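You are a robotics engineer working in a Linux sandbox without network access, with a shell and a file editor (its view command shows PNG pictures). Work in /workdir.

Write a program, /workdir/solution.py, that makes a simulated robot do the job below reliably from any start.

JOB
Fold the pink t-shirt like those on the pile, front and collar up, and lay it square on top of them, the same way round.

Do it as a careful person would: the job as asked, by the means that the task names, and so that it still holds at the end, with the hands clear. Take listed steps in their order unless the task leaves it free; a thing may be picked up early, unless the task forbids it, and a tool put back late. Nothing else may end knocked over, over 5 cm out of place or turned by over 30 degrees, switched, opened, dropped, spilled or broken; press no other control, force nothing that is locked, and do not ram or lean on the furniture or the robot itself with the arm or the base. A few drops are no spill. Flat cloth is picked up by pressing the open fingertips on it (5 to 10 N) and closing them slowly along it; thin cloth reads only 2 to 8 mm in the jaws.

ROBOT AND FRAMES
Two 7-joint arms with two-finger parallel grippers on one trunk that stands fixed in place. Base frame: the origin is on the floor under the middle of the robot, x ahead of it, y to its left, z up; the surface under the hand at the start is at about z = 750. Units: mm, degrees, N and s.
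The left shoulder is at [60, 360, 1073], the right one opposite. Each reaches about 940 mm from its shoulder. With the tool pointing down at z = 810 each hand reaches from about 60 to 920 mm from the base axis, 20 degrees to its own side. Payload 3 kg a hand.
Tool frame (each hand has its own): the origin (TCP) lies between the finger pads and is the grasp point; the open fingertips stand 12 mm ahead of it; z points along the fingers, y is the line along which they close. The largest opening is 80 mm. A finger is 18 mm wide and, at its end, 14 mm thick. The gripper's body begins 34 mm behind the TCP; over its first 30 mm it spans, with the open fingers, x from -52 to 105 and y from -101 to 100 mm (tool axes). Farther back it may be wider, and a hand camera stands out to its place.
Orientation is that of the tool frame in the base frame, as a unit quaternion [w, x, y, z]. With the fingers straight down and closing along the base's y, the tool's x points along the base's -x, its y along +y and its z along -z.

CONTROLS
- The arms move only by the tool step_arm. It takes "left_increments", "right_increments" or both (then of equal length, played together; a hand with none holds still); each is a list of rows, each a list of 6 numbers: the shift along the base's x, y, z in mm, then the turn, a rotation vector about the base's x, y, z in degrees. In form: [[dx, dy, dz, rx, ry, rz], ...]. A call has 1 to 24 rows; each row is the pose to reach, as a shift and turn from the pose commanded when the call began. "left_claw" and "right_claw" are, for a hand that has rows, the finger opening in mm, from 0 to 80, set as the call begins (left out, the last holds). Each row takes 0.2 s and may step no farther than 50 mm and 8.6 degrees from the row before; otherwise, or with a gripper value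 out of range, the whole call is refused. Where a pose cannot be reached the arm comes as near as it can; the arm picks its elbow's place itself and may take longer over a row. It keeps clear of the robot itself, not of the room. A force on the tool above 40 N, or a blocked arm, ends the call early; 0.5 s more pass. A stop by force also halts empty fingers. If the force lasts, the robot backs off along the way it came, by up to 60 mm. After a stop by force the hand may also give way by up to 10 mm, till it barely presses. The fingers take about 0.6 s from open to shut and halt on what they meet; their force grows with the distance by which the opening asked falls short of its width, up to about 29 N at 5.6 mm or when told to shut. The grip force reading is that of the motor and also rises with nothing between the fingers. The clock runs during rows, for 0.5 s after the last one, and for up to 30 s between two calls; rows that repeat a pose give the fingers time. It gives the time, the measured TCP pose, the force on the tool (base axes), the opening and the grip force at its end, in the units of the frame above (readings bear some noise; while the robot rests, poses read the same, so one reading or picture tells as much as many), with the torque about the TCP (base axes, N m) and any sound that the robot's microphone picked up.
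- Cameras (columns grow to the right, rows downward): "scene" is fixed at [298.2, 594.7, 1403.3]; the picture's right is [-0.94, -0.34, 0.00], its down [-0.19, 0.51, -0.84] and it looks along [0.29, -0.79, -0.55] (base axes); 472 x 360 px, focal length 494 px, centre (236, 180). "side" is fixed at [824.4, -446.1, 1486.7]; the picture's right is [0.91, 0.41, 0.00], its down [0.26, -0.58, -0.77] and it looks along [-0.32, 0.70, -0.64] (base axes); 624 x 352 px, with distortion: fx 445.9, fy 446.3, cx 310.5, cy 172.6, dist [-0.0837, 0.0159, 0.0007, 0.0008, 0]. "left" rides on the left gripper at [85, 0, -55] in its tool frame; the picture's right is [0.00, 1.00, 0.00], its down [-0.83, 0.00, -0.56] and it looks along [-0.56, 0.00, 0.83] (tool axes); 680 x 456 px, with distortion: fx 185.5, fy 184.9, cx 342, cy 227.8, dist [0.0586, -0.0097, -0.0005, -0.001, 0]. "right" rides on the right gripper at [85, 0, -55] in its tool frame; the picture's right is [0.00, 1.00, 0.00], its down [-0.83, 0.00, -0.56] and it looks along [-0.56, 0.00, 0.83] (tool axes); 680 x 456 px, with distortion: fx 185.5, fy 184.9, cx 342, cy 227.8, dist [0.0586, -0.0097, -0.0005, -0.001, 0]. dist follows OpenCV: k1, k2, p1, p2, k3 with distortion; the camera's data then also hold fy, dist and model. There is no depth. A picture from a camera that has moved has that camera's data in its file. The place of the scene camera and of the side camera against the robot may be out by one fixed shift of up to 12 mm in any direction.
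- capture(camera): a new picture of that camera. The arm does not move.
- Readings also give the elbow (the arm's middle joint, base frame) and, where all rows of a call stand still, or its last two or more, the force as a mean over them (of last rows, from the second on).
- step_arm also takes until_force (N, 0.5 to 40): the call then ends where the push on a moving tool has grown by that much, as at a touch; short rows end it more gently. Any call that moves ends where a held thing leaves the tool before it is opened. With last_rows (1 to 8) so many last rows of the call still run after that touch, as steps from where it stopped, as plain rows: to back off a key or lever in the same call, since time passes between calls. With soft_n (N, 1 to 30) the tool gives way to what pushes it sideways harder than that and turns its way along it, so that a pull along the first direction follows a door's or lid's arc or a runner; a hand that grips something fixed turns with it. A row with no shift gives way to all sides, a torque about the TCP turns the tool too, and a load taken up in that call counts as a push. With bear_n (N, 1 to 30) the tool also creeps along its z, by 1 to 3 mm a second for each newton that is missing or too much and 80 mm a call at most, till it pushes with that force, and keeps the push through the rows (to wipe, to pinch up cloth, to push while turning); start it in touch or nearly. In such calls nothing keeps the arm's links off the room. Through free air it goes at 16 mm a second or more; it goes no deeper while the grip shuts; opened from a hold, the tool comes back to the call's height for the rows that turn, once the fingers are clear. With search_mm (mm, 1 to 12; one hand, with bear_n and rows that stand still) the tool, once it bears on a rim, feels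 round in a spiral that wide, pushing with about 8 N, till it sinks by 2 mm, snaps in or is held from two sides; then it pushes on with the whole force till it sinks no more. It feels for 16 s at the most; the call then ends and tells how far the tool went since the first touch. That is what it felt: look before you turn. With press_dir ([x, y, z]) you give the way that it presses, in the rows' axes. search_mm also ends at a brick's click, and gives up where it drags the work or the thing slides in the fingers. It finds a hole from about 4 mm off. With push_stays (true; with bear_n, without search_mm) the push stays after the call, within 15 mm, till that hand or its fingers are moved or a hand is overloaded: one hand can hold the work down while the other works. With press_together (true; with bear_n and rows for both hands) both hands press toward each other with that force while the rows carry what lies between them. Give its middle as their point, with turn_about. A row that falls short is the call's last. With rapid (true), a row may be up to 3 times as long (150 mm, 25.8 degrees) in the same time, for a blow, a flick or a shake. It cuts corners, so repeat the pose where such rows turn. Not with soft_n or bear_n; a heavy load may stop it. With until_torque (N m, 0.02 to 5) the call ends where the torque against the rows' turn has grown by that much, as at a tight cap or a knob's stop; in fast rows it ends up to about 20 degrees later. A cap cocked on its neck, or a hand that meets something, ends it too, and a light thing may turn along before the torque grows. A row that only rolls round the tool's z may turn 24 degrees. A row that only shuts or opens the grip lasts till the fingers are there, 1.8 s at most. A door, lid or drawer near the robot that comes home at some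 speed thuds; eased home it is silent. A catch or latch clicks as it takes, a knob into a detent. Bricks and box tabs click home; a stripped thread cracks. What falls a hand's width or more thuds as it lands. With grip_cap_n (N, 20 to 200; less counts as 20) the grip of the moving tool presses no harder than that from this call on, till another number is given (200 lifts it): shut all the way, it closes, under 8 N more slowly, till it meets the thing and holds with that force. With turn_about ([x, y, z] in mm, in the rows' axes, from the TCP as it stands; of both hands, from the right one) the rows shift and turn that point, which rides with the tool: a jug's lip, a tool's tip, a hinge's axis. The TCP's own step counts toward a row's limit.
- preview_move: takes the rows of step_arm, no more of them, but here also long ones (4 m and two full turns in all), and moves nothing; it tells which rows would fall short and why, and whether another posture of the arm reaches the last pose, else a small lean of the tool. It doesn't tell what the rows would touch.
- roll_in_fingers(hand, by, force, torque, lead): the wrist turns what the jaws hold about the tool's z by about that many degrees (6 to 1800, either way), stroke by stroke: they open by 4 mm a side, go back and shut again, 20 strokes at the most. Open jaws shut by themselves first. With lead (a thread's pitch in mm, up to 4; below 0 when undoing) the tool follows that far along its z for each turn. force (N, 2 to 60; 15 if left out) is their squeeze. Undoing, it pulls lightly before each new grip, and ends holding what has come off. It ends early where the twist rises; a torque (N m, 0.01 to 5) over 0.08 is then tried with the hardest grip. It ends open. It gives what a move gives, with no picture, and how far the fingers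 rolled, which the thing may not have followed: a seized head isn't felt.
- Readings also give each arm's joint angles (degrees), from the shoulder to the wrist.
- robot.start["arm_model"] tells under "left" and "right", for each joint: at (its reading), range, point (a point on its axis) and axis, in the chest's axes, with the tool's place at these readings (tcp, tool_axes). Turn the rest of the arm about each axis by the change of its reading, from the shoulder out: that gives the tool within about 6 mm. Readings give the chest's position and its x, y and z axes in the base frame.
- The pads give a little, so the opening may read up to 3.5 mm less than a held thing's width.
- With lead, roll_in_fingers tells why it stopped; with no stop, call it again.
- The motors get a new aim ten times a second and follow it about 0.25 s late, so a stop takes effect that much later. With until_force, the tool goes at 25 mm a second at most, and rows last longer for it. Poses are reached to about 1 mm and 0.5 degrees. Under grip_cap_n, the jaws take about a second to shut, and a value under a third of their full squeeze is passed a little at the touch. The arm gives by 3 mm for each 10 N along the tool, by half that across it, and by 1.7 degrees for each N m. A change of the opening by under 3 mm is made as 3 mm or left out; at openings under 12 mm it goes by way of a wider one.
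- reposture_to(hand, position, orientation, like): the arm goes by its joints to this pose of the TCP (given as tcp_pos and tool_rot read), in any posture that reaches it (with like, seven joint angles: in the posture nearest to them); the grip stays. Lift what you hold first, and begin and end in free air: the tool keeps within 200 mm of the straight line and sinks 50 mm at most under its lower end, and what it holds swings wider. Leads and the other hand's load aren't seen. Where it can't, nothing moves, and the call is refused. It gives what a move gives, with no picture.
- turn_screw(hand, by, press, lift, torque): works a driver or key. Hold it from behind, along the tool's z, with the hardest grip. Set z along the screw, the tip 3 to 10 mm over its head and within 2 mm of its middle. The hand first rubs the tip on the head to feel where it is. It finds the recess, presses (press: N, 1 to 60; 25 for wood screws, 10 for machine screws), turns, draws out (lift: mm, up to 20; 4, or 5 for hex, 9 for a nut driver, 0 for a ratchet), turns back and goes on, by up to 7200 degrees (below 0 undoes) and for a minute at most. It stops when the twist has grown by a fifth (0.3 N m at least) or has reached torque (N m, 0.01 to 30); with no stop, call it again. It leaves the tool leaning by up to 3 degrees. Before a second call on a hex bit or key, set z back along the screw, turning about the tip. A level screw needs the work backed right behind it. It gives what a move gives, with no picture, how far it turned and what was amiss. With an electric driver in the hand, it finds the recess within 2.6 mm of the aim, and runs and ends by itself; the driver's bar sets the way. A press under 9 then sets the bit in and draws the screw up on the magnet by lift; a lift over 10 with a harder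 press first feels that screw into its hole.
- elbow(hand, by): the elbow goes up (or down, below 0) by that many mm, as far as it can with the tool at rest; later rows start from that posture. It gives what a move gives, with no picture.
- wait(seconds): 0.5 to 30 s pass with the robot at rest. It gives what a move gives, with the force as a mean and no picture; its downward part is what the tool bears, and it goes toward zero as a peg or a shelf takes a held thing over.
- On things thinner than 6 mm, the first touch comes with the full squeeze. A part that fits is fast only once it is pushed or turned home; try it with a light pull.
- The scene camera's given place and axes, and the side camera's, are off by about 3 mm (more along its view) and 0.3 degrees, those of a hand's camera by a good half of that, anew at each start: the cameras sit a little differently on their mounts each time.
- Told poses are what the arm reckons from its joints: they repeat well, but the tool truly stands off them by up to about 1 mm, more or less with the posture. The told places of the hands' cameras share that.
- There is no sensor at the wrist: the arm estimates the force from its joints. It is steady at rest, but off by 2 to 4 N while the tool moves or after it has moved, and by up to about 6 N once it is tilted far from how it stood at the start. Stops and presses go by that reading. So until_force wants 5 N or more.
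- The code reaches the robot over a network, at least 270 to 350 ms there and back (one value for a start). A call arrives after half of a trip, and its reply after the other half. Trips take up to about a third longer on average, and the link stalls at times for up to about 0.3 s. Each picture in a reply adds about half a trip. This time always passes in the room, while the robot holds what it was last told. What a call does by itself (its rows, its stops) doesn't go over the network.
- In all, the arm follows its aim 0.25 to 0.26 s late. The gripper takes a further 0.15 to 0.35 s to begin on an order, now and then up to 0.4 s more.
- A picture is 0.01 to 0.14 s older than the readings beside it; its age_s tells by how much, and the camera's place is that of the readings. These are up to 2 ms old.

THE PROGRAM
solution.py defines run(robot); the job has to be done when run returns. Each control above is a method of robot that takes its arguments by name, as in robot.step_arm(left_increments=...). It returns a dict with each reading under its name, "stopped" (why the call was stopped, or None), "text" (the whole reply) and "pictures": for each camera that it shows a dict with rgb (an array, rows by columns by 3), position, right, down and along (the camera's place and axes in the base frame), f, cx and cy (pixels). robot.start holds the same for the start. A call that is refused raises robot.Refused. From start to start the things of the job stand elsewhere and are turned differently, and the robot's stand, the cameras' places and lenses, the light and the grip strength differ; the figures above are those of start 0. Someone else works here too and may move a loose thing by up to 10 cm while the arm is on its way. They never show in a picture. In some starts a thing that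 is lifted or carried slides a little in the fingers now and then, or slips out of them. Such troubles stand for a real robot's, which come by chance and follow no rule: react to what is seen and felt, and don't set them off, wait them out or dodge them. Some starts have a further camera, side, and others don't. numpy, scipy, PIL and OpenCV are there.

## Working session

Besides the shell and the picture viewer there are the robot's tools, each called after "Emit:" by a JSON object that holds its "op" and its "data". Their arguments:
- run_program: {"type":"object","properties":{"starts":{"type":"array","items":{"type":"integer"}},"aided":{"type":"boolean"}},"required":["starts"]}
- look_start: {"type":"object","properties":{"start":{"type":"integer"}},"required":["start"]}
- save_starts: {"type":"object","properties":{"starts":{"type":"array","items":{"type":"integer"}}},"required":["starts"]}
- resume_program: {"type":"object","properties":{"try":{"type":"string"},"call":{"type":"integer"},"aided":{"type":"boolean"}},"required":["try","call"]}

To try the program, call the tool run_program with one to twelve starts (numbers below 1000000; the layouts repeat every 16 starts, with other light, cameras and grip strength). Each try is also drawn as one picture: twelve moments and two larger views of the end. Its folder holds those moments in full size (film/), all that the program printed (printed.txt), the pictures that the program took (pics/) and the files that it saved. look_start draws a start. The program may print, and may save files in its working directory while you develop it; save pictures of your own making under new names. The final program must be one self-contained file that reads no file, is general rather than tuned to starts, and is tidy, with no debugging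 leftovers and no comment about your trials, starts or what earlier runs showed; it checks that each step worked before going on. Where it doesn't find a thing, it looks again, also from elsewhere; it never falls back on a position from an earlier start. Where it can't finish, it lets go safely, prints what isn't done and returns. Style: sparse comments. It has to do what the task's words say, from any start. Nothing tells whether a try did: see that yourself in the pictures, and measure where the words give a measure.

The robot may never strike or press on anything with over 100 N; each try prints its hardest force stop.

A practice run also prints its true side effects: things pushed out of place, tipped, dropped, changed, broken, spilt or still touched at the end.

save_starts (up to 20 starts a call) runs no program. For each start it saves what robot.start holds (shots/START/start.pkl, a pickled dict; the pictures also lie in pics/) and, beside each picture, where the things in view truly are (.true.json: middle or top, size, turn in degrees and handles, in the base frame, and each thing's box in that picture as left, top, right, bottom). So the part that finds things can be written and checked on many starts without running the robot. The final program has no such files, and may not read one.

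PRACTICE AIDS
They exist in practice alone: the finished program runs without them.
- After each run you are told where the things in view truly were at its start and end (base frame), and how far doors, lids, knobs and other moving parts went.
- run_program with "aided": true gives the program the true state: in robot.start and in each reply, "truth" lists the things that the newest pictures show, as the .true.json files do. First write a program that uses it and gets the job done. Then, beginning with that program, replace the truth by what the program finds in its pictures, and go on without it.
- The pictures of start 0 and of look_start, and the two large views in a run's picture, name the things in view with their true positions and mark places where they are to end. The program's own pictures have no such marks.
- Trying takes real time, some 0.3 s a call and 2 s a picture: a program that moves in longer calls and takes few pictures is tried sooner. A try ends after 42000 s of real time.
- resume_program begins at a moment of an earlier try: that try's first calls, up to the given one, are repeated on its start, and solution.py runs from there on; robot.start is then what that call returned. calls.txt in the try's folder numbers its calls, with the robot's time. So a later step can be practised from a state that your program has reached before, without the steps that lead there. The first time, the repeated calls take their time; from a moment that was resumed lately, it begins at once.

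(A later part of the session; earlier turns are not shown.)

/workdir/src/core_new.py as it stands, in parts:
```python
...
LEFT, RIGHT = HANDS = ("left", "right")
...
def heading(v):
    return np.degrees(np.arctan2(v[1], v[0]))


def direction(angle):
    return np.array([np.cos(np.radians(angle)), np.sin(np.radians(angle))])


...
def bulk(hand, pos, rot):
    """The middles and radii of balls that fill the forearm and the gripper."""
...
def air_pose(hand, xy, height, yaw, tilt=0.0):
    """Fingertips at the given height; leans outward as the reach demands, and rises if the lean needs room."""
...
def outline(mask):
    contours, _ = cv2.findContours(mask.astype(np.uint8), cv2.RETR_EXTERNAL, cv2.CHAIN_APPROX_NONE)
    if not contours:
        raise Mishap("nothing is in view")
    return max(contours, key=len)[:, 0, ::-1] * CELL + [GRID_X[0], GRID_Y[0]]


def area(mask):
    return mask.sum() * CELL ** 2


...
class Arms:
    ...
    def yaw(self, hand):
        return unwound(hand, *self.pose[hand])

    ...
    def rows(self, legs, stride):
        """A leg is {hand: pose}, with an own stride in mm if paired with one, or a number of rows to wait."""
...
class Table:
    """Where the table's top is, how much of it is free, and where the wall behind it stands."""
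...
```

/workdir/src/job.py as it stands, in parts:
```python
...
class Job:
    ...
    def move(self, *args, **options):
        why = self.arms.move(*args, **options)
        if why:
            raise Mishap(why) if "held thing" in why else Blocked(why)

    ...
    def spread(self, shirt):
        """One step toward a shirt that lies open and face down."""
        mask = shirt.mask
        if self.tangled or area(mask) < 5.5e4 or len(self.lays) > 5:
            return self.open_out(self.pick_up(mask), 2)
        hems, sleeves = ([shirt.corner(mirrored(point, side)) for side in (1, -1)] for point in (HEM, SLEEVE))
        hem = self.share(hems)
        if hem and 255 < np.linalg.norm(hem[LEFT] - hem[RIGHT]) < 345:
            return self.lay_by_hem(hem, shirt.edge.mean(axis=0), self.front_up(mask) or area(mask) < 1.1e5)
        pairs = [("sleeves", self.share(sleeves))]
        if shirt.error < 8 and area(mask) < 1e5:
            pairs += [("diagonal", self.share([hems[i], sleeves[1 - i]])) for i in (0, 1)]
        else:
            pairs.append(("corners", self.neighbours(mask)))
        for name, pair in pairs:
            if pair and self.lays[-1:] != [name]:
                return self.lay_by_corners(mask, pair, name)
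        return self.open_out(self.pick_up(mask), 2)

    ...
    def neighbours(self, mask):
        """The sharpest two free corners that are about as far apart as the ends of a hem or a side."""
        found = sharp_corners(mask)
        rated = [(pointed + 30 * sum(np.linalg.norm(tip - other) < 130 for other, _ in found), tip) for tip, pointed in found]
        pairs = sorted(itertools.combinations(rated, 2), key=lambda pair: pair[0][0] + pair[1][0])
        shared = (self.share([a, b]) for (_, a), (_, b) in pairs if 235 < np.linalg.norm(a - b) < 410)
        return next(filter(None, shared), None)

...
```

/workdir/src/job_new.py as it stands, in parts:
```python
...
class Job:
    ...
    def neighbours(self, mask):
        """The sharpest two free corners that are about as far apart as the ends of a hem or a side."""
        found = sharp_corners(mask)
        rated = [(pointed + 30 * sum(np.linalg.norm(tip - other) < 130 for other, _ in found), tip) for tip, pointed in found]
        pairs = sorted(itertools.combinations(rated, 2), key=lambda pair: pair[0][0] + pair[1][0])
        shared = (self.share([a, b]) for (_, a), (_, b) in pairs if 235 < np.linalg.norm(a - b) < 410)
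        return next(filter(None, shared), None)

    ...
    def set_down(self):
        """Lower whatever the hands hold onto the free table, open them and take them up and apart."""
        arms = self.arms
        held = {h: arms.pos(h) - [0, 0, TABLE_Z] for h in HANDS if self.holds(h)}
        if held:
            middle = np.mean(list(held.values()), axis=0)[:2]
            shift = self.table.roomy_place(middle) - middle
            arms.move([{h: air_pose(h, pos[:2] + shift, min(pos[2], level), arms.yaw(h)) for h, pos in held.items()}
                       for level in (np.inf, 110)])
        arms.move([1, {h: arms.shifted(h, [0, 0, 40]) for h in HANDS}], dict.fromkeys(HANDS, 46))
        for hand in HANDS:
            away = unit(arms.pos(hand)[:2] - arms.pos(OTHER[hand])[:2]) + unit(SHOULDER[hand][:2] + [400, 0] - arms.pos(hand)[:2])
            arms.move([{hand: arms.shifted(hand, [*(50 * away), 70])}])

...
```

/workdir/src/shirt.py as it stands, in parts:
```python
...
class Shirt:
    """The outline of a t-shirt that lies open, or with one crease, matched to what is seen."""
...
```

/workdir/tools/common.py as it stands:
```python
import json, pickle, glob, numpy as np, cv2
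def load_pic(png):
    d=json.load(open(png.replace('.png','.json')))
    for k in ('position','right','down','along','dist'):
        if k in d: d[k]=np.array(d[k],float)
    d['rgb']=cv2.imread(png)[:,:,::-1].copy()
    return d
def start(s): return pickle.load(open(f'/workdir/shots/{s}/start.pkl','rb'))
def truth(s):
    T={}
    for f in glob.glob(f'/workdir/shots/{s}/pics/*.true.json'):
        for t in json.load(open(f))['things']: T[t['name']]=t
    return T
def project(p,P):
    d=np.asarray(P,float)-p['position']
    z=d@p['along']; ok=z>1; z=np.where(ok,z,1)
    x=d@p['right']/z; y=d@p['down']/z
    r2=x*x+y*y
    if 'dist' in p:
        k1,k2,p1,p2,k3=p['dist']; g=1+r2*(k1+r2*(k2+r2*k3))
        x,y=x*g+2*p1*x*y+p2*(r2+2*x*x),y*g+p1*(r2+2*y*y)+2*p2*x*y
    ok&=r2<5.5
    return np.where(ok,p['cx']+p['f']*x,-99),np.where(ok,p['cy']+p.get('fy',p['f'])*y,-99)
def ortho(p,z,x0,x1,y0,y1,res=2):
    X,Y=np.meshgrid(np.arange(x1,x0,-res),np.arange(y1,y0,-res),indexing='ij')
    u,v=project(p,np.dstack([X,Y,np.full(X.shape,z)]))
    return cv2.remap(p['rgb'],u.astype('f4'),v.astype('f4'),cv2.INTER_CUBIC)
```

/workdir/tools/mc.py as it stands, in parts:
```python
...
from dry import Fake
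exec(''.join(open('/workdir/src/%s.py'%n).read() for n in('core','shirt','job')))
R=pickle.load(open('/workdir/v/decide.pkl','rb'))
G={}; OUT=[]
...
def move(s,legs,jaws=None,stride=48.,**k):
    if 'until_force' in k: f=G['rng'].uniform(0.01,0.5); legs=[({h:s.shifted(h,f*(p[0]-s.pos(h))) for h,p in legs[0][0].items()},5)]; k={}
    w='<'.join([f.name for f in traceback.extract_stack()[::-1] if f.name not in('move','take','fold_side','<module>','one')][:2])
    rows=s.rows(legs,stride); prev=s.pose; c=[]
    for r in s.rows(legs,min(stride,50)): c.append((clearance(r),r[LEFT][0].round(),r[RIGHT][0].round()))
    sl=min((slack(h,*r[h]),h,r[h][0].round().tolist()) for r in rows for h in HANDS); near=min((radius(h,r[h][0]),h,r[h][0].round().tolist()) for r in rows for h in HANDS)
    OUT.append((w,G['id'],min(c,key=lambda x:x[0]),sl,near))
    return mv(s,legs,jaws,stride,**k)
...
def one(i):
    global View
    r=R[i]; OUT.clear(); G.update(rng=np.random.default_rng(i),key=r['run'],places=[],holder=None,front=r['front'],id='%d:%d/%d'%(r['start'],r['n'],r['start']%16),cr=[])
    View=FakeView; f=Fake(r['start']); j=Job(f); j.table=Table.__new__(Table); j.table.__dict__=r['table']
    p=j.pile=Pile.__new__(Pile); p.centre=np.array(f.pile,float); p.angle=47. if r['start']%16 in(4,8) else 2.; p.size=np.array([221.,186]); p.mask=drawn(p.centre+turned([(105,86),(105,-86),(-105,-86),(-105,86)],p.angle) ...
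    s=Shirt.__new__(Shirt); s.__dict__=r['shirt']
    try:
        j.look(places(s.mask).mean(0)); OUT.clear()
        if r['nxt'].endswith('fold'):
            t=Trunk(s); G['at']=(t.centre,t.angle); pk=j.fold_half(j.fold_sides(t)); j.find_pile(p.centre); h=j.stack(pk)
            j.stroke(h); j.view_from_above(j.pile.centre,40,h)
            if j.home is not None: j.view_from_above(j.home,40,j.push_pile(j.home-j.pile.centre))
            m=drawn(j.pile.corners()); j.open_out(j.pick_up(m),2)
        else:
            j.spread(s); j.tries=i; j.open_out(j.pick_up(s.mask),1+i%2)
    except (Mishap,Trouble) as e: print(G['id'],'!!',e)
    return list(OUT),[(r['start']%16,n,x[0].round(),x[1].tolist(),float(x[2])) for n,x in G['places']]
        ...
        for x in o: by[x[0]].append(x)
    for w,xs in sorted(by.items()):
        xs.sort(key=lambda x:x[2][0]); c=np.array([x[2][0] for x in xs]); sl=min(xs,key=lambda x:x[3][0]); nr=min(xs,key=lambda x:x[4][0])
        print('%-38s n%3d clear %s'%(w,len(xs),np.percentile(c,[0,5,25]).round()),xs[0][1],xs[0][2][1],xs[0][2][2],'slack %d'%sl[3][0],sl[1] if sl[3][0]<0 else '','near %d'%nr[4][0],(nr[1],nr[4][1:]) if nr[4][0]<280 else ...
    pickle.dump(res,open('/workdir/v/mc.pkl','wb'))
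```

```bash
cd /workdir && python - <<'EOF'
m=open('tools/mc.py').read()
m=m.replace("for n in('core','shirt','job')))","for n in os.environ.get('SRC','core shirt job').split()))")
m=m.replace("    OUT.append((w,G['id'],min(c,key=lambda x:x[0]),sl,near))",
"""    def wall(h,p):
        mid,sz=bulk(h,*p); return G['wall']-(mid[:,:2]@G['back']+sz).max()
    wl=min(wall(h,r[h]) for r in rows for h in HANDS); tb=getattr(s,'table',None); s.table=None
    raw=s.rows(legs,stride); s.table=tb; cl=max(np.linalg.norm(a[h][0]-b[h][0]) for a,b in zip(raw,rows) for h in HANDS)
    OUT.append((w,G['id'],min(c,key=lambda x:x[0]),sl,near,wl,cl))""")
m=m.replace("j.table.__dict__=r['table']","""j.table.__dict__=dict(r['table'])
    G['back']=direction(45 if r['start']%16 in(4,8) else 0); G['wall']=np.array(f.pile)@G['back']+440
    T=j.table; middle,size,angle=cv2.minAreaRect(cv2.convexHull(outline(T.top).astype('f4'))); across=direction(angle+90.*(size[0]>size[1])); T.back=np.sign(across@middle)*across; T.wall=T.back@middle+min(size)/2; j.arms.table=T
    if r['n']<30 and i%3==0 and os.environ.get('V'): print(G['id'],heading(T.back).round(1),T.wall.round(),G['wall'].round())""")
m=m.replace("    p=j.pile=","    p=j.pile=") 
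m=m.replace("    pickle.dump(res,","""    print()
    for w,xs in sorted(by.items()):
        a=min(xs,key=lambda x:x[5]); b=max(xs,key=lambda x:x[6])
        if a[5]<30 or b[6]>0: print('%-38s n%3d wall min %d %s below0: %d  clamp max %d %s n>10: %d'%(w,len(xs),a[5],a[1],sum(x[5]<0 for x in xs),b[6],b[1],sum(x[6]>10 for x in xs)))
    pickle.dump(res,""")
open('tools/mc.py','w').write(m)
EOF
time V=1 python tools/mc.py 1 > v/mc_old.txt 2>&1; grep -v clear v/mc_old.txt | cut -c1-160; cp v/mc.pkl v/mc_old.pkl
```

```text
146:22/2 -0.0 978.0 980.0
149:22/5 -0.0 982.0 980.0
156:23/12 -0.0 980.0 980.0
166:22/6 -0.0 1028.0 1030.0
168:22/8 45.0 977.0 980.0
184:24/8 45.0 980.0 980.0
189:22/13 0.0 1080.0 1080.0
144:23/0 0.2 978.0 980.0
152:22/8 44.6 984.0 980.0
157:28/13 -0.0 1082.0 1080.0
167:16/7 -0.0 976.0 980.0
170:26/10 -0.0 930.0 930.0
173:23/13 -0.0 1074.0 1080.0
186:23/10 0.0 926.0 930.0
187:23/11 -0.0 930.0 930.0
191:29/15 -0.0 1080.0 1080.0

lay_by_hem<spread                      n 86 wall min -25 187:31/11 below0: 2  clamp max 0 148:77/4 n>10: 0
look<let_go                            n400 wall min -19 187:43/11 below0: 8  clamp max 0 148:84/4 n>10: 0
pinch<lay_by_corners                   n 60 wall min 11 180:79/4 below0: 0  clamp max 0 151:24/7 n>10: 0
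press<pinch                            n754 wall min 11 180:79/4 below0: 0  clamp max 0 157:28/13 n>10: 0
stretch_and_lay<lay_by_corners         n180 wall min -18 187:23/11 below0: 1  clamp max 0 151:24/7 n>10: 0
stretch_and_lay<open_out               n585 wall min -19 187:43/11 below0: 7  clamp max 0 180:64/4 n>10: 0
take_lowest_point<open_out             n320 wall min 29 184:24/8 below0: 0  clamp max 0 178:45/2 n>10: 0
real	1m7.247s
user	2m7.181s
sys	0m2.835s
```

```bash
cd /workdir && mv src/core_new.py src/core.py && mv src/job_new.py src/job.py && time python tools/mc.py 1 > v/mc_new.txt 2>&1; cut -c1-190 v/mc_new.txt
```

```text
draw_pile<stack                        n 20 clear [200. 201. 248.] 148:92/4 [ 524.  434. 1009.] [691. 101. 897.] slack 16  near 445 
fold<fold_half                         n 34 clear [62. 75. 95.] 157:28/13 [777.   7. 781.] [ 818. -126.  780.] slack 11  near 410 
fold<fold_sides                        n 68 clear [115. 128. 173.] 149:82/5 [ 557.  141. 1162.] [596. -30. 790.] slack 14  near 404 
lay_by_hem<spread                      n 86 clear [ 12.  52. 103.] 148:77/4 [ 464.  598. 1137.] [ 302.  365. 1137.] slack 12  near 288 
look<let_go                            n400 clear [ 75.  96. 150.] 148:84/4 [515. 509. 840.] [379. 274. 840.] slack 12  near 292 
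pick_up<mapstar                        n 34 clear [132. 132. 149.] 186:38/10 [ 388. -281. 1162.] [ 426. -662.  838.] slack 12  near 428 
pinch<fold                             n102 clear [43. 88. 96.] 157:28/13 [781.   8. 767.] [ 821. -124.  766.] slack 7  near 399 
pinch<lay_by_corners                   n 57 clear [ 52. 102. 229.] 151:24/7 [ 603. -268.  764.] [ 813. -440.  762.] slack 7  near 352 
pinch<lay_by_hem                       n 43 clear [ 98. 115. 137.] 180:95/4 [854. 305. 763.] [687.  85. 762.] slack 7  near 461 
pinch<pick_up                          n198 clear [133. 152. 260.] 186:38/10 [ 388. -281. 1162.] [ 426. -662.  814.] slack 10  near 358 
pinch<stack                            n 34 clear [280. 280. 280.] 144:46/0 [ 510.  370. 1162.] [548. -10. 770.] slack 66  near 440 
pinch<take_lowest_point                n326 clear [ 82. 130. 188.] 178:45/2 [ 581. -231.  762.] [ 814. -404.  892.] slack 7  near 380 
press<pinch                            n760 clear [ 43.  95. 152.] 157:28/13 [781.   8. 867.] [ 821. -124.  866.] slack 7  near 352 
push_pile<mapstar                      n 10 clear [234. 234. 243.] 148:92/4 [ 771.  153. 1092.] [ 726. -273. 1162.] slack 7  near 585 
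stack<mapstar                          n107 clear [149. 177. 251.] 180:102/4 [658.  51. 894.] [ 708. -235. 1162.] slack 12  near 356 
stretch_and_lay<lay_by_corners         n171 clear [ 46.  78. 153.] 151:24/7 [ 603. -268.  824.] [ 813. -440.  822.] slack 12  near 352 
stretch_and_lay<open_out               n594 clear [ 55.  89. 138.] 164:39/4 [ 518.  538. 1152.] [ 376.  292. 1152.] slack 12  near 343 
stroke<mapstar                         n 34 clear [146. 146. 568.] 148:92/4 [654.  46. 894.] [ 708. -235. 1162.] slack 29  near 350 
take_lowest_point<open_out             n326 clear [ 54. 125. 147.] 178:45/2 [ 581. -231.  872.] [ 814. -404.  952.] slack 7  near 350 
view_from_above<find_pile              n 39 clear [194. 195. 197.] 148:92/4 [ 524.  434. 1009.] [690.  98. 912.] slack 13  near 445 
view_from_above<mapstar                n 39 clear [147. 149. 409.] 148:92/4 [661.  52. 906.] [ 708. -235. 1162.] slack 12  near 411 

lay_by_hem<spread                      n 86 wall min 14 187:31/11 below0: 0  clamp max 3 187:31/11 n>10: 0
look<let_go                            n400 wall min 14 187:63/11 below0: 0  clamp max 0 187:74/11 n>10: 0
stretch_and_lay<lay_by_corners         n171 wall min 14 187:23/11 below0: 0  clamp max 2 187:23/11 n>10: 0
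stretch_and_lay<open_out               n594 wall min 14 187:63/11 below0: 0  clamp max 3 187:63/11 n>10: 0
take_lowest_point<open_out             n326 wall min 29 184:24/8 below0: 0  clamp max 0 178:45/2 n>10: 0
real	1m18.994s
user	2m32.412s
sys	0m2.432s
```

```bash
cd /workdir && python - <<'EOF'
import pickle,collections
def load(f):
    D=collections.defaultdict(collections.Counter)
    for _,P in pickle.load(open(f,'rb')):
        for lay,n,sc,xy,a in P: D[(lay,n)][(int(sc),int(xy[0]),int(xy[1]),int(a))]+=1
    return D
A,B=load('v/mc_old.pkl'),load('v/mc.pkl')
for k in sorted(A):
    if k[0] in(0,3,4,7,8,10,11,14): 
        a,b=A[k].most_common(2),B[k].most_common(2)
        print(k[0],k[1][:8],*[x for x,_ in a],'->',*[x for x,_ in b])
EOF
```

```text
0 lay_by_h (52, 570, 0, 180) (51, 570, 0, 180) -> (52, 570, 0, 180) (51, 570, 0, 180)
0 site (79, 820, -20, 0) (79, 820, -10, 0) -> (65, 800, -10, 0) (65, 800, 0, 0)
0 take_low (60, 510, 210, -60) (53, 430, -210, 60) -> (56, 500, 210, -60) (57, 500, 210, -60)
3 lay_by_h (37, 560, -190, 200) (36, 600, -230, 20) -> (37, 560, -190, 200) (27, 590, -220, 15)
3 site (80, 760, -250, 10) (40, 800, -210, 20) -> (75, 740, -260, 10) (27, 790, -210, 20)
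3 take_low (17, 380, 10, -45) (17, 390, -340, 45) -> (16, 380, 10, -45) (17, 390, -340, 45)
4 lay_by_h (-15, 600, 330, 145) (10, 640, 280, -30) -> (-15, 600, 330, 145) (10, 640, 280, -30)
4 site (38, 810, 290, -10) (11, 840, 240, -20) -> (28, 750, 240, -30) (10, 840, 240, -20)
4 take_low (16, 740, -30, 120) (13, 460, 380, -60) -> (16, 740, -30, 120) (13, 460, 380, -60)
7 lay_by_h (42, 580, -140, 200) (43, 570, -170, 200) -> (41, 580, -140, 200) (42, 580, -140, 200)
7 site (81, 770, -200, 10) (80, 770, -200, 10) -> (71, 750, -210, 10) (72, 750, -210, 10)
7 take_low (33, 400, 50, -45) (34, 430, -390, 60) -> (31, 400, 50, -45) (34, 430, -390, 60)
8 lay_by_h (15, 600, 250, 150) (16, 600, 250, 150) -> (15, 600, 250, 150) (16, 600, 250, 150)
8 site (55, 750, 190, -20) (56, 760, 180, -20) -> (26, 750, 110, -30) (28, 730, 130, -30)
8 take_low (33, 660, -80, 105) (18, 500, 370, -75) -> (33, 660, -80, 105) (18, 500, 370, -75)
10 lay_by_h (44, 570, -170, 200) -> (32, 540, -160, 205)
10 site (77, 770, -200, 10) (76, 760, -200, 10) -> (54, 720, -220, 10) (53, 720, -220, 10)
10 take_low (41, 380, 30, -45) (38, 380, -310, 45) -> (36, 390, 40, -60) (35, 420, -390, 60)
11 lay_by_h (44, 600, -180, 15) (43, 570, -170, 200) -> (29, 570, -160, 0) (31, 560, -170, 200)
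11 site (77, 770, -200, 10) (29, 790, -160, 20) -> (54, 720, -220, 10) (4, 760, -180, 20)
11 take_low (32, 400, 40, -60) (33, 420, -390, 60) -> (32, 400, 40, -60) (33, 420, -390, 60)
14 lay_by_h (45, 570, -170, 200) -> (34, 540, -160, 205)
14 site (77, 770, -200, 10) (33, 780, -160, 20) -> (54, 720, -220, 10) (12, 750, -180, 20)
14 take_low (41, 380, 30, -45) (38, 380, -310, 45) -> (36, 390, 40, -60) (35, 420, -390, 60)
```

```bash
cd /workdir && r=runs/023_start; python tools/top.py 6 310 ${r}181/cap024_right.pkl ${r}181/cap045_right.pkl ${r}181/cap055_right.pkl ${r}189/cap022_right.pkl ${r}190/cap023_right.pkl ${r}179/cap014_right.pkl ${r}179/cap023_right.pkl ${r}184/cap024_right.pkl ${r}184/cap039_right.pkl ${r}184/cap048_right.pkl ${r}184/cap072_right.pkl ${r}184/cap092_right.pkl ${r}180/cap023_right.pkl ${r}180/cap041_right.pkl ${r}180/cap064_right.pkl ${r}180/cap088_right.pkl ${r}180/cap095_right.pkl ${r}179/cap060_right.pkl; for s in 181 189 190 184 180 179; do grep -E 'SHIRT' ${r}$s/log.txt | tail -n +2 | awk -v s=$s '{printf "%s e%s a%s; ", s,$3,$NF}'; echo; done; sed -n 1,32p ${r}179/log.txt | cut -c1-150
```

```text
181 e48.7 a53.6; 181 e48.9 a57.7; 181 e9.2 a115.5; 181 e5.3 a95.5; 181 e3.4 a147.0; 
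189 e52.8 a54.8; 189 e4.9 a86.4; 189 e3.8 a106.6; 189 e4.5 a143.4; 
190 e44.5 a51.5; 190 e4.5 a93.1; 190 e3.9 a107.8; 190 e5.4 a135.3; 
184 e8.6 a65.7; 184 e8.5 a60.7; 184 e42.8 a49.8; 184 e52.3 a52.9; 184 e4.4 a112.0; 184 e4.2 a146.6; 
180 e7.6 a76.6; 180 e54.8 a32.3; 180 e3.8 a91.4; 180 e4.7 a82.9; 180 e4.8 a105.3; 180 e5.9 a141.7; 180 e7.2 a137.9; 
179 e46.9 a21.6; 179 e56.4 a30.0; 179 e3.8 a88.2; 179 e5.1 a100.1; 179 e7.9 a133.8; 179 e6.5 a137.9; 
VARIANT 15.0 9.0
#1 look<survey t=3.0 +3.0 3r 7s l [628,-62,1162] f[-1,-2,1] g79.9 j3=-1 | r [629,-423,1163] f[-3,0,1] g79.9 j3=12 
#3 cap right [[574,-287,753],[611,-237,752],[666,-287,751],[522,-158,752]] neck [637,-193,752] open 0.22 top 815.0
#4 view_from_above<find_pile t=6.1 +3.1 3r 5s r [584,-695,1093] f[0,3,2] g79.9 j3=0 
#5 cap right [[574,-287,753],[611,-237,752],[666,-287,751],[522,-158,752]] neck [637,-193,752] open 0.22 top 815.0
  PILE [539.6,-663.5] angle 1.8 LxW 213.3 176.3
  SHIRT err 48.4 [684.7,-190.7] 254.1 scale [86,86] crease [0,400] area 30.5
  TRUNK err 14.1 [602.4,-245.5] 350.1 scale [49.2,49.8]
#6 press<pinch t=10.2 +4.1 8r 110s l [570,74,1162] f[0,1,1] g79.9 j3=-3 | r [607,-306,777] f[-1,-1,6] g41.9 j3=11 
#7 pinch<pick_up t=12.3 +2.1 1r 129s r [607,-306,776] f[-1,-1,3] g7.6 j3=11 
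  place 15.7 [390,10] -45.0
#8 take_lowest_point<open_out t=18.0 +5.7 24r 301s l [522,83,1093] f[-1,0,2] g60.1 j3=-1 | r [734,-335,993] f[-2,-1,1] g6.9 j3=7 
#9 take_lowest_point<open_out t=20.4 +2.4 3r 117s l [543,-110,1052] f[-2,-1,0] g60.1 j3=2 | r [815,-412,893] f[-2,1,0] g6.9 j3=5 
#11 put_down<open_out t=25.0 +4.6 15r 199s l [564,178,1162] f[0,2,0] g60.1 j3=-6 | r [543,-199,813] f[-1,0,2] g6.6 j3=-2 
#12 look<let_go t=28.6 +3.6 6r 128s l [619,-22,1162] f[1,0,2] g60.1 j3=0 | r [620,-381,1162] f[-2,1,1] g45.5 j3=-11 
#14 cap right [[566,-264,752],[597,-200,792],[609,-242,764],[610,-110,752]] neck [654,-236,759] open 0.16 top 846.0
  SHIRT err 46.9 [691.5,-242] 14.0 scale [86,86] crease [0,400] area 21.6
  TRUNK err 14.7 [587.9,-190.2] 200.2 scale [44.4,37.2]
#15 press<pinch t=33.0 +4.4 7r 97s l [604,196,1162] f[-2,0,0] g60.1 j3=-5 | r [642,-183,776] f[-3,2,4] g41.6 j3=-3 
#16 pinch<pick_up t=35.4 +2.4 1r 165s r [643,-183,776] f[-1,1,4] g7.6 j3=-4 
  place 15.7 [390,10] -45.0
#17 take_lowest_point<open_out t=41.2 +5.8 24r 319s l [522,81,1093] f[-3,2,0] g60.1 j3=1 | r [735,-334,993] f[-2,2,3] g6.3 j3=-12 
#18 take_lowest_point<open_out t=42.7 +1.5 3r 106s l [542,-111,1053] f[0,2,0] g60.1 j3=7 | r [814,-412,894] f[-1,0,2] g6.3 j3=-10 
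#20 put_down<open_out t=48.2 +5.5 15r 309s l [564,178,1162] f[-1,1,1] g60.1 j3=-1 | r [542,-201,812] f[0,2,1] g5.9 j3=-20 
#21 look<let_go t=50.9 +2.7 6r 114s l [620,-23,1162] f[-1,0,2] g60.1 j3=1 | r [619,-382,1161] f[-1,0,0] g45.9 j3=-36 
#23 cap right [[599,-89,762],[581,-293,752],[529,-194,788],[612,-227,751]] neck [551,-177,785] open 0.21 top 843.0
  SHIRT err 56.4 [607.2,-213.3] 192.1 scale [86,86] crease [0,400] area 30.0
  TRUNK err 15.7 [535.5,-197.8] 357.2 scale [44.6,48]
#24 press<pinch t=54.9 +4.0 8r 34s l [532,260,1162] f[-1,0,1] g60.1 j3=-7 | r [570,-120,775] f[-1,2,-1] g41.9 j3=-17 
#25 press<pinch t=56.0 +1.1 1r 39s r [570,-120,774] f[-1,0,1] g41.9 j3=-17 
#26 press<pinch t=57.1 +1.1 1r 40s r [570,-120,772] f[-2,-2,3] g41.9 j3=-17 
#27 pinch<pick_up t=60.2 +3.1 1r 150s r [570,-120,772] f[-2,0,4] g4.0 j3=-17 
```

View /workdir/v/a.png

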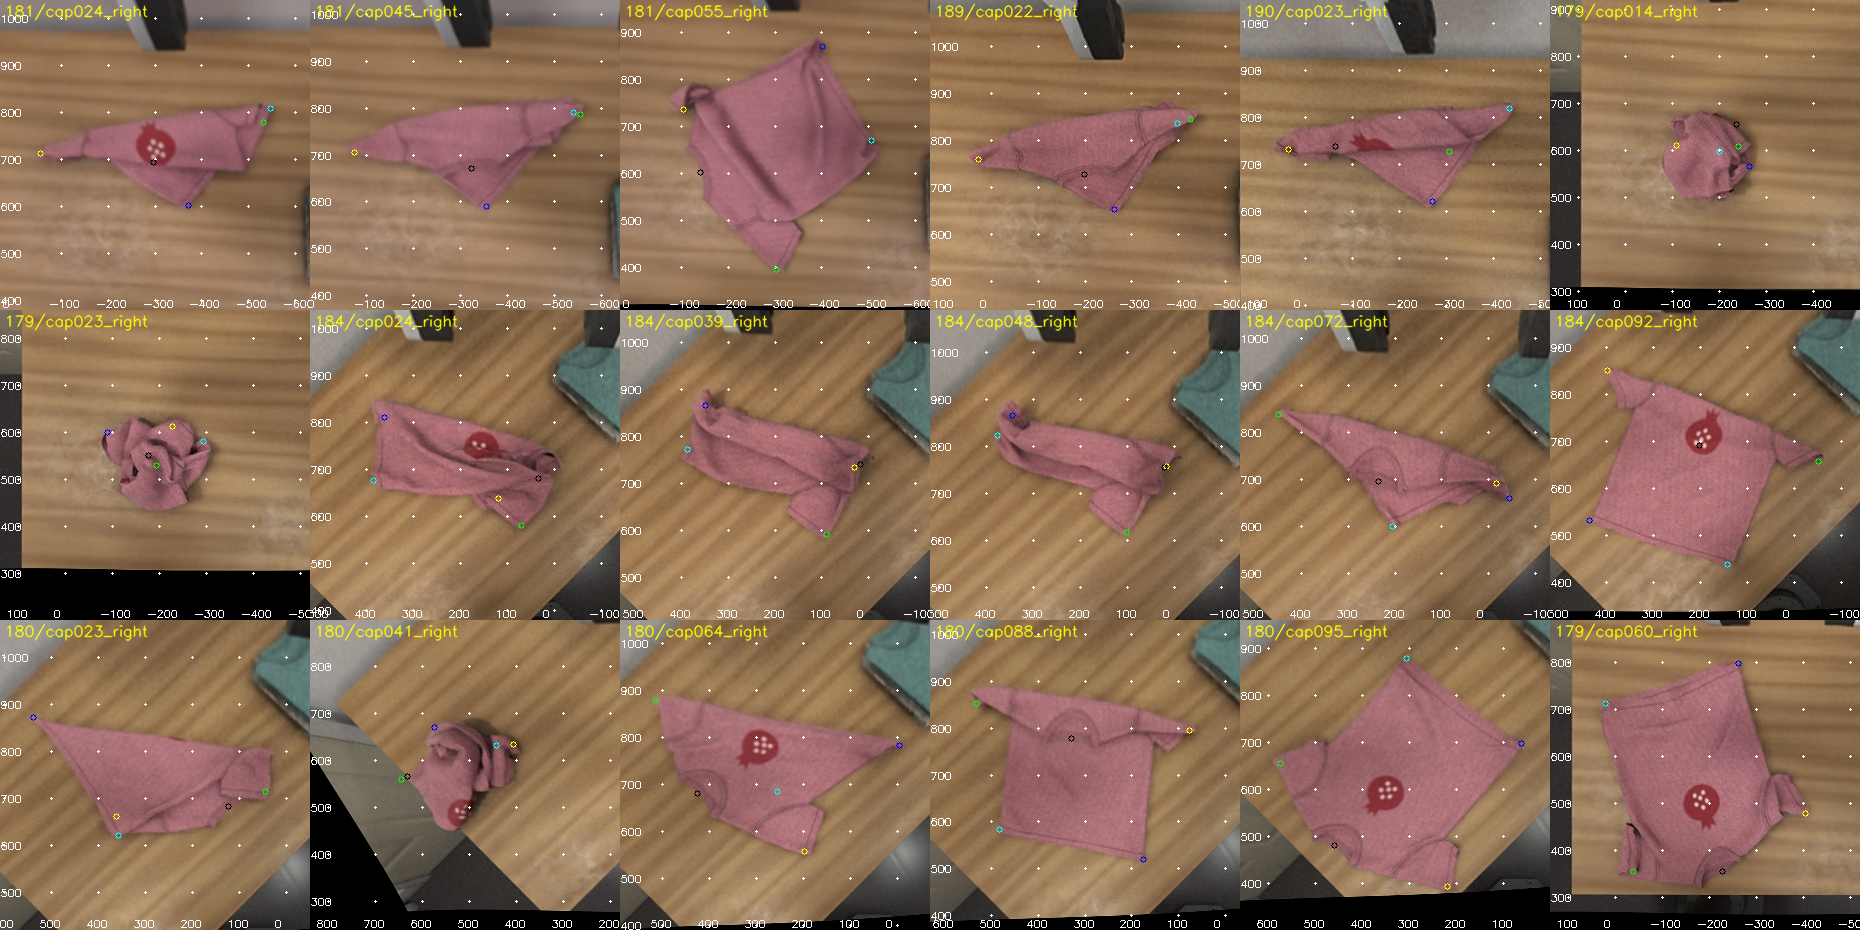

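```bash
cd /workdir && cat > tools/tri.py <<'EOF'
import sys,pickle
exec(''.join(open('/workdir/src/%s.py'%n).read() for n in('core','shirt','job')))
R=pickle.load(open('/workdir/v/decide.pkl','rb'))
for i,r in enumerate(R):
    s=Shirt.__new__(Shirt); s.__dict__=r['shirt']; a=area(s.mask)
    if not 'stretch' in r['prev'] or not 4e4<a<7.2e4: continue
    j=Job.__new__(Job); T=j.table=Table.__new__(Table); T.__dict__=dict(r['table']); T.back=direction(45 if r['start']%16 in(4,8) else 0); T.wall=(outline(T.top)@T.back).max()
    p=j.neighbours(s.mask); C=np.array(r['truth']['own_corners'])[:,:2]
    d=lambda q:'+'.join('%s%d(%d)'%('HHSS'[k],k%2,np.linalg.norm(C[k]-q)) for k in range(4) if np.linalg.norm(C[k]-q)<55) or '-'
    nx=R[i+1] if i+1<len(R) and R[i+1]['start']==r['start'] else None
    print(r['start'],r['n'],'a%d e%.0f'%(a/1e3,s.error),p and (d(p[LEFT]),d(p[RIGHT]),int(np.linalg.norm(p[LEFT]-p[RIGHT]))),'|',r['nxt'][6:],nx and ('a%d'%(area(nx['shirt']['mask'])/1e3),int(nx['t']-r['t']),nx['nxt'][6:]))
EOF
python tools/tri.py
```

```text
145 31 a49 e46 ('H0(50)', '-', 406) | pick_up ('a91', 58, 'lay_by_corners')
146 122 a69 e7 ('H0(8)', 'S1(11)', 277) | pick_up None
148 24 a67 e11 ('H1(17)+S1(17)', '-', 380) | lay_by_corners ('a56', 21, 'pick_up')
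148 32 a56 e42 ('H1(33)+S1(25)', '-', 373) | pick_up ('a87', 55, 'pick_up')
149 31 a43 e51 None | pick_up ('a29', 28, 'pick_up')
150 112 a60 e9 ('S1(5)', 'S0(10)', 359) | lay_by_corners ('a100', 22, 'lay_by_hem')
151 24 a61 e15 ('H0(3)', 'H1(6)', 294) | lay_by_corners ('a113', 19, 'lay_by_hem')
152 22 a71 e7 ('H1(7)+S1(50)', '-', 370) | lay_by_corners ('a80', 23, 'lay_by_corners')
153 22 a54 e52 ('H0(9)', 'H1(2)', 275) | pick_up ('a88', 61, 'lay_by_corners')
153 53 a48 e44 ('-', 'S1(7)', 280) | pick_up ('a23', 24, 'pick_up')
156 23 a69 e5 ('H0(7)', 'H1(24)', 282) | lay_by_corners ('a66', 23, 'pick_up')
156 31 a66 e8 ('H0(11)', 'H1(21)+S1(10)', 295) | pick_up ('a77', 49, 'lay_by_corners')
164 39 a61 e31 ('H1(23)+S1(16)', 'S0(1)', 377) | lay_by_corners ('a55', 24, 'pick_up')
164 47 a55 e47 ('H1(31)+S1(22)', 'S0(4)', 378) | pick_up ('a88', 58, 'pick_up')
164 98 a56 e45 ('S0(4)', 'H0(43)+H1(28)', 322) | lay_by_corners None
169 22 a54 e42 ('S1(50)', 'H0(2)', 354) | pick_up ('a92', 54, 'lay_by_corners')
181 24 a53 e49 ('S1(6)', 'H0(8)', 328) | pick_up ('a57', 57, 'lay_by_corners')
181 45 a57 e49 ('S1(12)', 'H0(9)', 310) | lay_by_corners ('a115', 28, 'lay_by_corners')
184 24 a65 e9 ('H0(40)', 'S0(9)', 405) | lay_by_corners ('a60', 44, 'lay_by_corners')
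184 39 a60 e8 ('H0(18)', 'S1(45)', 386) | lay_by_corners ('a49', 20, 'pick_up')
184 48 a49 e43 ('H0(18)', 'S1(35)', 380) | pick_up ('a52', 60, 'pick_up')
184 72 a52 e52 ('H1(3)', 'H0(13)+S1(32)', 261) | pick_up ('a111', 52, 'lay_by_hem')
189 22 a54 e53 ('H0(8)', 'H1(48)+S0(20)', 278) | pick_up ('a86', 54, 'lay_by_corners')
190 23 a51 e45 ('S1(10)', 'H0(11)', 334) | pick_up ('a93', 59, 'lay_by_corners')
```

```bash
cd /workdir && python - <<'EOF'
j=open('/workdir/src/job.py').read()
def sub(s,a,b,n=1):
    assert s.count(a)==n,(a,s.count(a)); return s.replace(a,b)
j=sub(j,"if self.tangled or area(mask) < 5.5e4 or","if self.tangled or area(mask) < 5e4 or")
j=sub(j,"if 235 < np.linalg.norm(a - b) < 410)","if 235 < np.linalg.norm(a - b) < 362)")
j=sub(j,"""            arms.move([{h: air_pose(h, pos[:2] + shift, min(pos[2], level), arms.yaw(h)) for h, pos in held.items()}
                       for level in (np.inf, 110)])
""","""            arms.move([{h: air_pose(h, pos[:2] + shift, level if pos[2] > 250 else min(pos[2], level), arms.yaw(h))
                        for h, pos in held.items()} for level in (540, 110)])
""")
open('/workdir/src/job.py','w').write(j)
EOF
python tools/tri.py; grep -n "def set_down" -A16 src/job.py
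```

```text
145 31 a49 e46 None | pick_up ('a91', 58, 'lay_by_corners')
146 122 a69 e7 ('H0(8)', 'S1(11)', 277) | pick_up None
148 24 a67 e11 ('H1(17)+S1(17)', 'S0(6)', 341) | lay_by_corners ('a56', 21, 'pick_up')
148 32 a56 e42 None | pick_up ('a87', 55, 'pick_up')
149 31 a43 e51 None | pick_up ('a29', 28, 'pick_up')
150 112 a60 e9 ('S1(5)', 'S0(10)', 359) | lay_by_corners ('a100', 22, 'lay_by_hem')
151 24 a61 e15 ('H0(3)', 'H1(6)', 294) | lay_by_corners ('a113', 19, 'lay_by_hem')
152 22 a71 e7 None | lay_by_corners ('a80', 23, 'lay_by_corners')
153 22 a54 e52 ('H0(9)', 'H1(2)', 275) | pick_up ('a88', 61, 'lay_by_corners')
153 53 a48 e44 ('-', 'S1(7)', 280) | pick_up ('a23', 24, 'pick_up')
156 23 a69 e5 ('H0(7)', 'H1(24)', 282) | lay_by_corners ('a66', 23, 'pick_up')
156 31 a66 e8 ('H0(11)', 'H1(21)+S1(10)', 295) | pick_up ('a77', 49, 'lay_by_corners')
164 39 a61 e31 ('H1(23)+S1(16)', '-', 339) | lay_by_corners ('a55', 24, 'pick_up')
164 47 a55 e47 None | pick_up ('a88', 58, 'pick_up')
164 98 a56 e45 ('S0(4)', 'H0(43)+H1(28)', 322) | lay_by_corners None
169 22 a54 e42 ('S1(50)', 'H0(2)', 354) | pick_up ('a92', 54, 'lay_by_corners')
181 24 a53 e49 ('S1(6)', 'H0(8)', 328) | pick_up ('a57', 57, 'lay_by_corners')
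181 45 a57 e49 ('S1(12)', 'H0(9)', 310) | lay_by_corners ('a115', 28, 'lay_by_corners')
184 24 a65 e9 ('H1(5)', 'S0(9)', 319) | lay_by_corners ('a60', 44, 'lay_by_corners')
184 39 a60 e8 ('H1(20)', 'S0(9)', 345) | lay_by_corners ('a49', 20, 'pick_up')
184 48 a49 e43 None | pick_up ('a52', 60, 'pick_up')
184 72 a52 e52 ('H1(3)', 'H0(13)+S1(32)', 261) | pick_up ('a111', 52, 'lay_by_hem')
189 22 a54 e53 ('H0(8)', 'H1(48)+S0(20)', 278) | pick_up ('a86', 54, 'lay_by_corners')
190 23 a51 e45 ('S1(10)', 'H0(11)', 334) | pick_up ('a93', 59, 'lay_by_corners')
548:    def set_down(self):
549-        """Lower whatever the hands hold onto the free table, open them and take them up and apart."""
550-        arms = self.arms
551-        held = {h: arms.pos(h) - [0, 0, TABLE_Z] for h in HANDS if self.holds(h)}
552-        if held:
553-            middle = np.mean(list(held.values()), axis=0)[:2]
554-            shift = self.table.roomy_place(middle) - middle
555-            arms.move([{h: air_pose(h, pos[:2] + shift, level if pos[2] > 250 else min(pos[2], level), arms.yaw(h))
556-                        for h, pos in held.items()} for level in (540, 110)])
557-        arms.move([1, {h: arms.shifted(h, [0, 0, 40]) for h in HANDS}], dict.fromkeys(HANDS, 46))
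558-        for hand in HANDS:
559-            away = unit(arms.pos(hand)[:2] - arms.pos(OTHER[hand])[:2]) + unit(SHOULDER[hand][:2] + [400, 0] - arms.pos(hand)[:2])
560-            arms.move([{hand: arms.shifted(hand, [*(50 * away), 70])}])
561-
562-    def recover(self, again):
563-        arms = self.arms
564-        holders = [h for h in HANDS if self.holds(h)]
```

```bash
cd /workdir && for s in 176 178 179 181 183 186 187 189 190 191; do echo "== $s"; grep -E 'SLAB|PILE|pinch<stack|hemfold|stack t=' runs/023_start$s/log.txt | cut -c1-110 | sed 's/  */ /g' | grep -v -E '^#.*stack t=' ; done
```

```text
== 176
 PILE [542.2,-416.1] angle 2.0 LxW 211.1 174.1
 hemfold 1 [700.3,-135.7] [700.3,-135.7] [747.4,-75.6]
 SLAB [565.6,-17.9] angle 183.2 LxW 413.7 184.2 over 9.0 fill 99.1
 SLAB [479,-24.1] angle 183.4 LxW 212.3 188.4 over 7.8 fill 96.5
 PILE [541.9,-416.1] angle 1.7 LxW 210.7 174.1
 SLAB [542.4,-419.2] angle 2.9 LxW 220.2 184.3 over 4.1 fill 96.3
== 178
 PILE [538.5,-664] angle 2.1 LxW 214.8 178.1
 hemfold 1 [787.9,-213.1] [787.9,-213.1] [785.9,-180]
 SLAB [576.9,-189.1] angle 200.1 LxW 429.0 188.7 over 14.4 fill 101.0
 SLAB [489.9,-223] angle 198.9 LxW 216.8 196.2 over 11.5 fill 97.8
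 PILE [538.6,-664.4] angle 2.0 LxW 215.1 177.1
 SLAB [540,-669] angle 1.1 LxW 223.9 190.0 over 8.2 fill 95.3
== 179
 PILE [539.6,-663.5] angle 1.8 LxW 213.3 176.3
 SLAB [601.6,-221.9] angle 25.2 LxW 418.5 178.8 over 12.8 fill 99.3
 SLAB [687.7,-184.1] angle 28.3 LxW 220.2 179.3 over 6.1 fill 95.6
 PILE [539.7,-663.8] angle 1.7 LxW 213.6 178.1
 SLAB [553,-665.7] angle 1.4 LxW 225.9 178.1 over 6.9 fill 92.5
== 181
 PILE [541.1,-711.9] angle 2.0 LxW 212.4 174.1
 SLAB [560.3,-241.4] angle 204.2 LxW 425.1 182.8 over 17.8 fill 101.9
 SLAB [472.2,-281.8] angle 204.4 LxW 212.3 188.6 over 11.2 fill 98.0
 PILE [542,-712.9] angle 2.1 LxW 211.9 176.2
 SLAB [541,-716.7] angle 0.4 LxW 219.5 189.0 over 4.9 fill 96.7
== 183
 PILE [540.7,-612.8] angle 2.3 LxW 211.0 174.2
 hemfold 1 [761.7,-231.6] [761.7,-231.6] [783.5,-166.2]
 SLAB [576.1,-167.3] angle 199.8 LxW 427.0 173.2 over 7.4 fill 97.2
 SLAB [482.3,-197] angle 196.9 LxW 215.4 177.6 over 4.4 fill 94.7
 PILE [541.2,-613] angle 2.0 LxW 210.3 176.1
 SLAB [541.7,-615.2] angle 2.2 LxW 218.8 180.1 over 4.8 fill 95.1
== 186
 PILE [490.7,-617.1] angle 2.2 LxW 210.4 172.1
 SLAB [563.4,-171.9] angle 198.8 LxW 423.8 183.6 over 11.6 fill 100.8
 SLAB [466.8,-203.5] angle 198.2 LxW 209.1 185.1 over 4.1 fill 97.9
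 PILE [491,-616.8] angle 1.8 LxW 209.5 172.1
 SLAB [482.3,-619] angle 1.7 LxW 219.6 195.5 over 5.1 fill 96.0
== 187
 PILE [492.3,-616.4] angle 1.9 LxW 211.1 174.1
 hemfold 1 [782.8,-210.2] [782.8,-210.2] [780.3,-169.4]
 SLAB [573.9,-179.2] angle 200.1 LxW 425.8 180.2 over 13.4 fill 99.4
 SLAB [487.4,-218.8] angle 197.6 LxW 210.9 178.6 over 5.5 fill 98.8
 PILE [493.1,-615.8] angle 1.9 LxW 212.6 175.3
 SLAB [491.1,-625.7] angle -7.7 LxW 229.4 183.3 over 5.9 fill 93.5
== 189
 PILE [639.5,-617.1] angle 2.1 LxW 213.0 176.1
 SLAB [613.8,-111] angle 195.3 LxW 424.6 195.9 over 15.4 fill 100.5
 SLAB [521.2,-134.2] angle 194.7 LxW 208.8 196.0 over 15.6 fill 98.3
 PILE [639.5,-617.4] angle 1.8 LxW 212.2 176.1
 SLAB [640,-620.1] angle 2.7 LxW 216.2 196.2 over 5.3 fill 96.1
== 190
 PILE [491.4,-615] angle 2.3 LxW 212.6 176.1
 hemfold 1 [782.3,-192.5] [782.3,-192.5] [772.4,-171]
 SLAB [560.8,-167.5] angle 195.5 LxW 428.0 191.0 over 13.3 fill 97.6
 SLAB [469.1,-188.8] angle 196.9 LxW 209.6 196.5 over 6.2 fill 96.3
 PILE [491.8,-615] angle 2.2 LxW 212.4 176.1
 SLAB [498.9,-619.9] angle -1.1 LxW 216.0 189.0 over 6.8 fill 92.8
== 191
 PILE [639.7,-665.6] angle 1.9 LxW 209.7 174.1
 SLAB [629.8,-184.9] angle 207.9 LxW 425.3 181.0 over 14.0 fill 102.8
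 SLAB [539.3,-230.2] angle 209.2 LxW 206.8 181.5 over 17.1 fill 99.7
 PILE [639.8,-665.4] angle 2.0 LxW 209.5 174.1
 SLAB [644.6,-664.8] angle 6.4 LxW 218.4 178.7 over 6.1 fill 92.2
```

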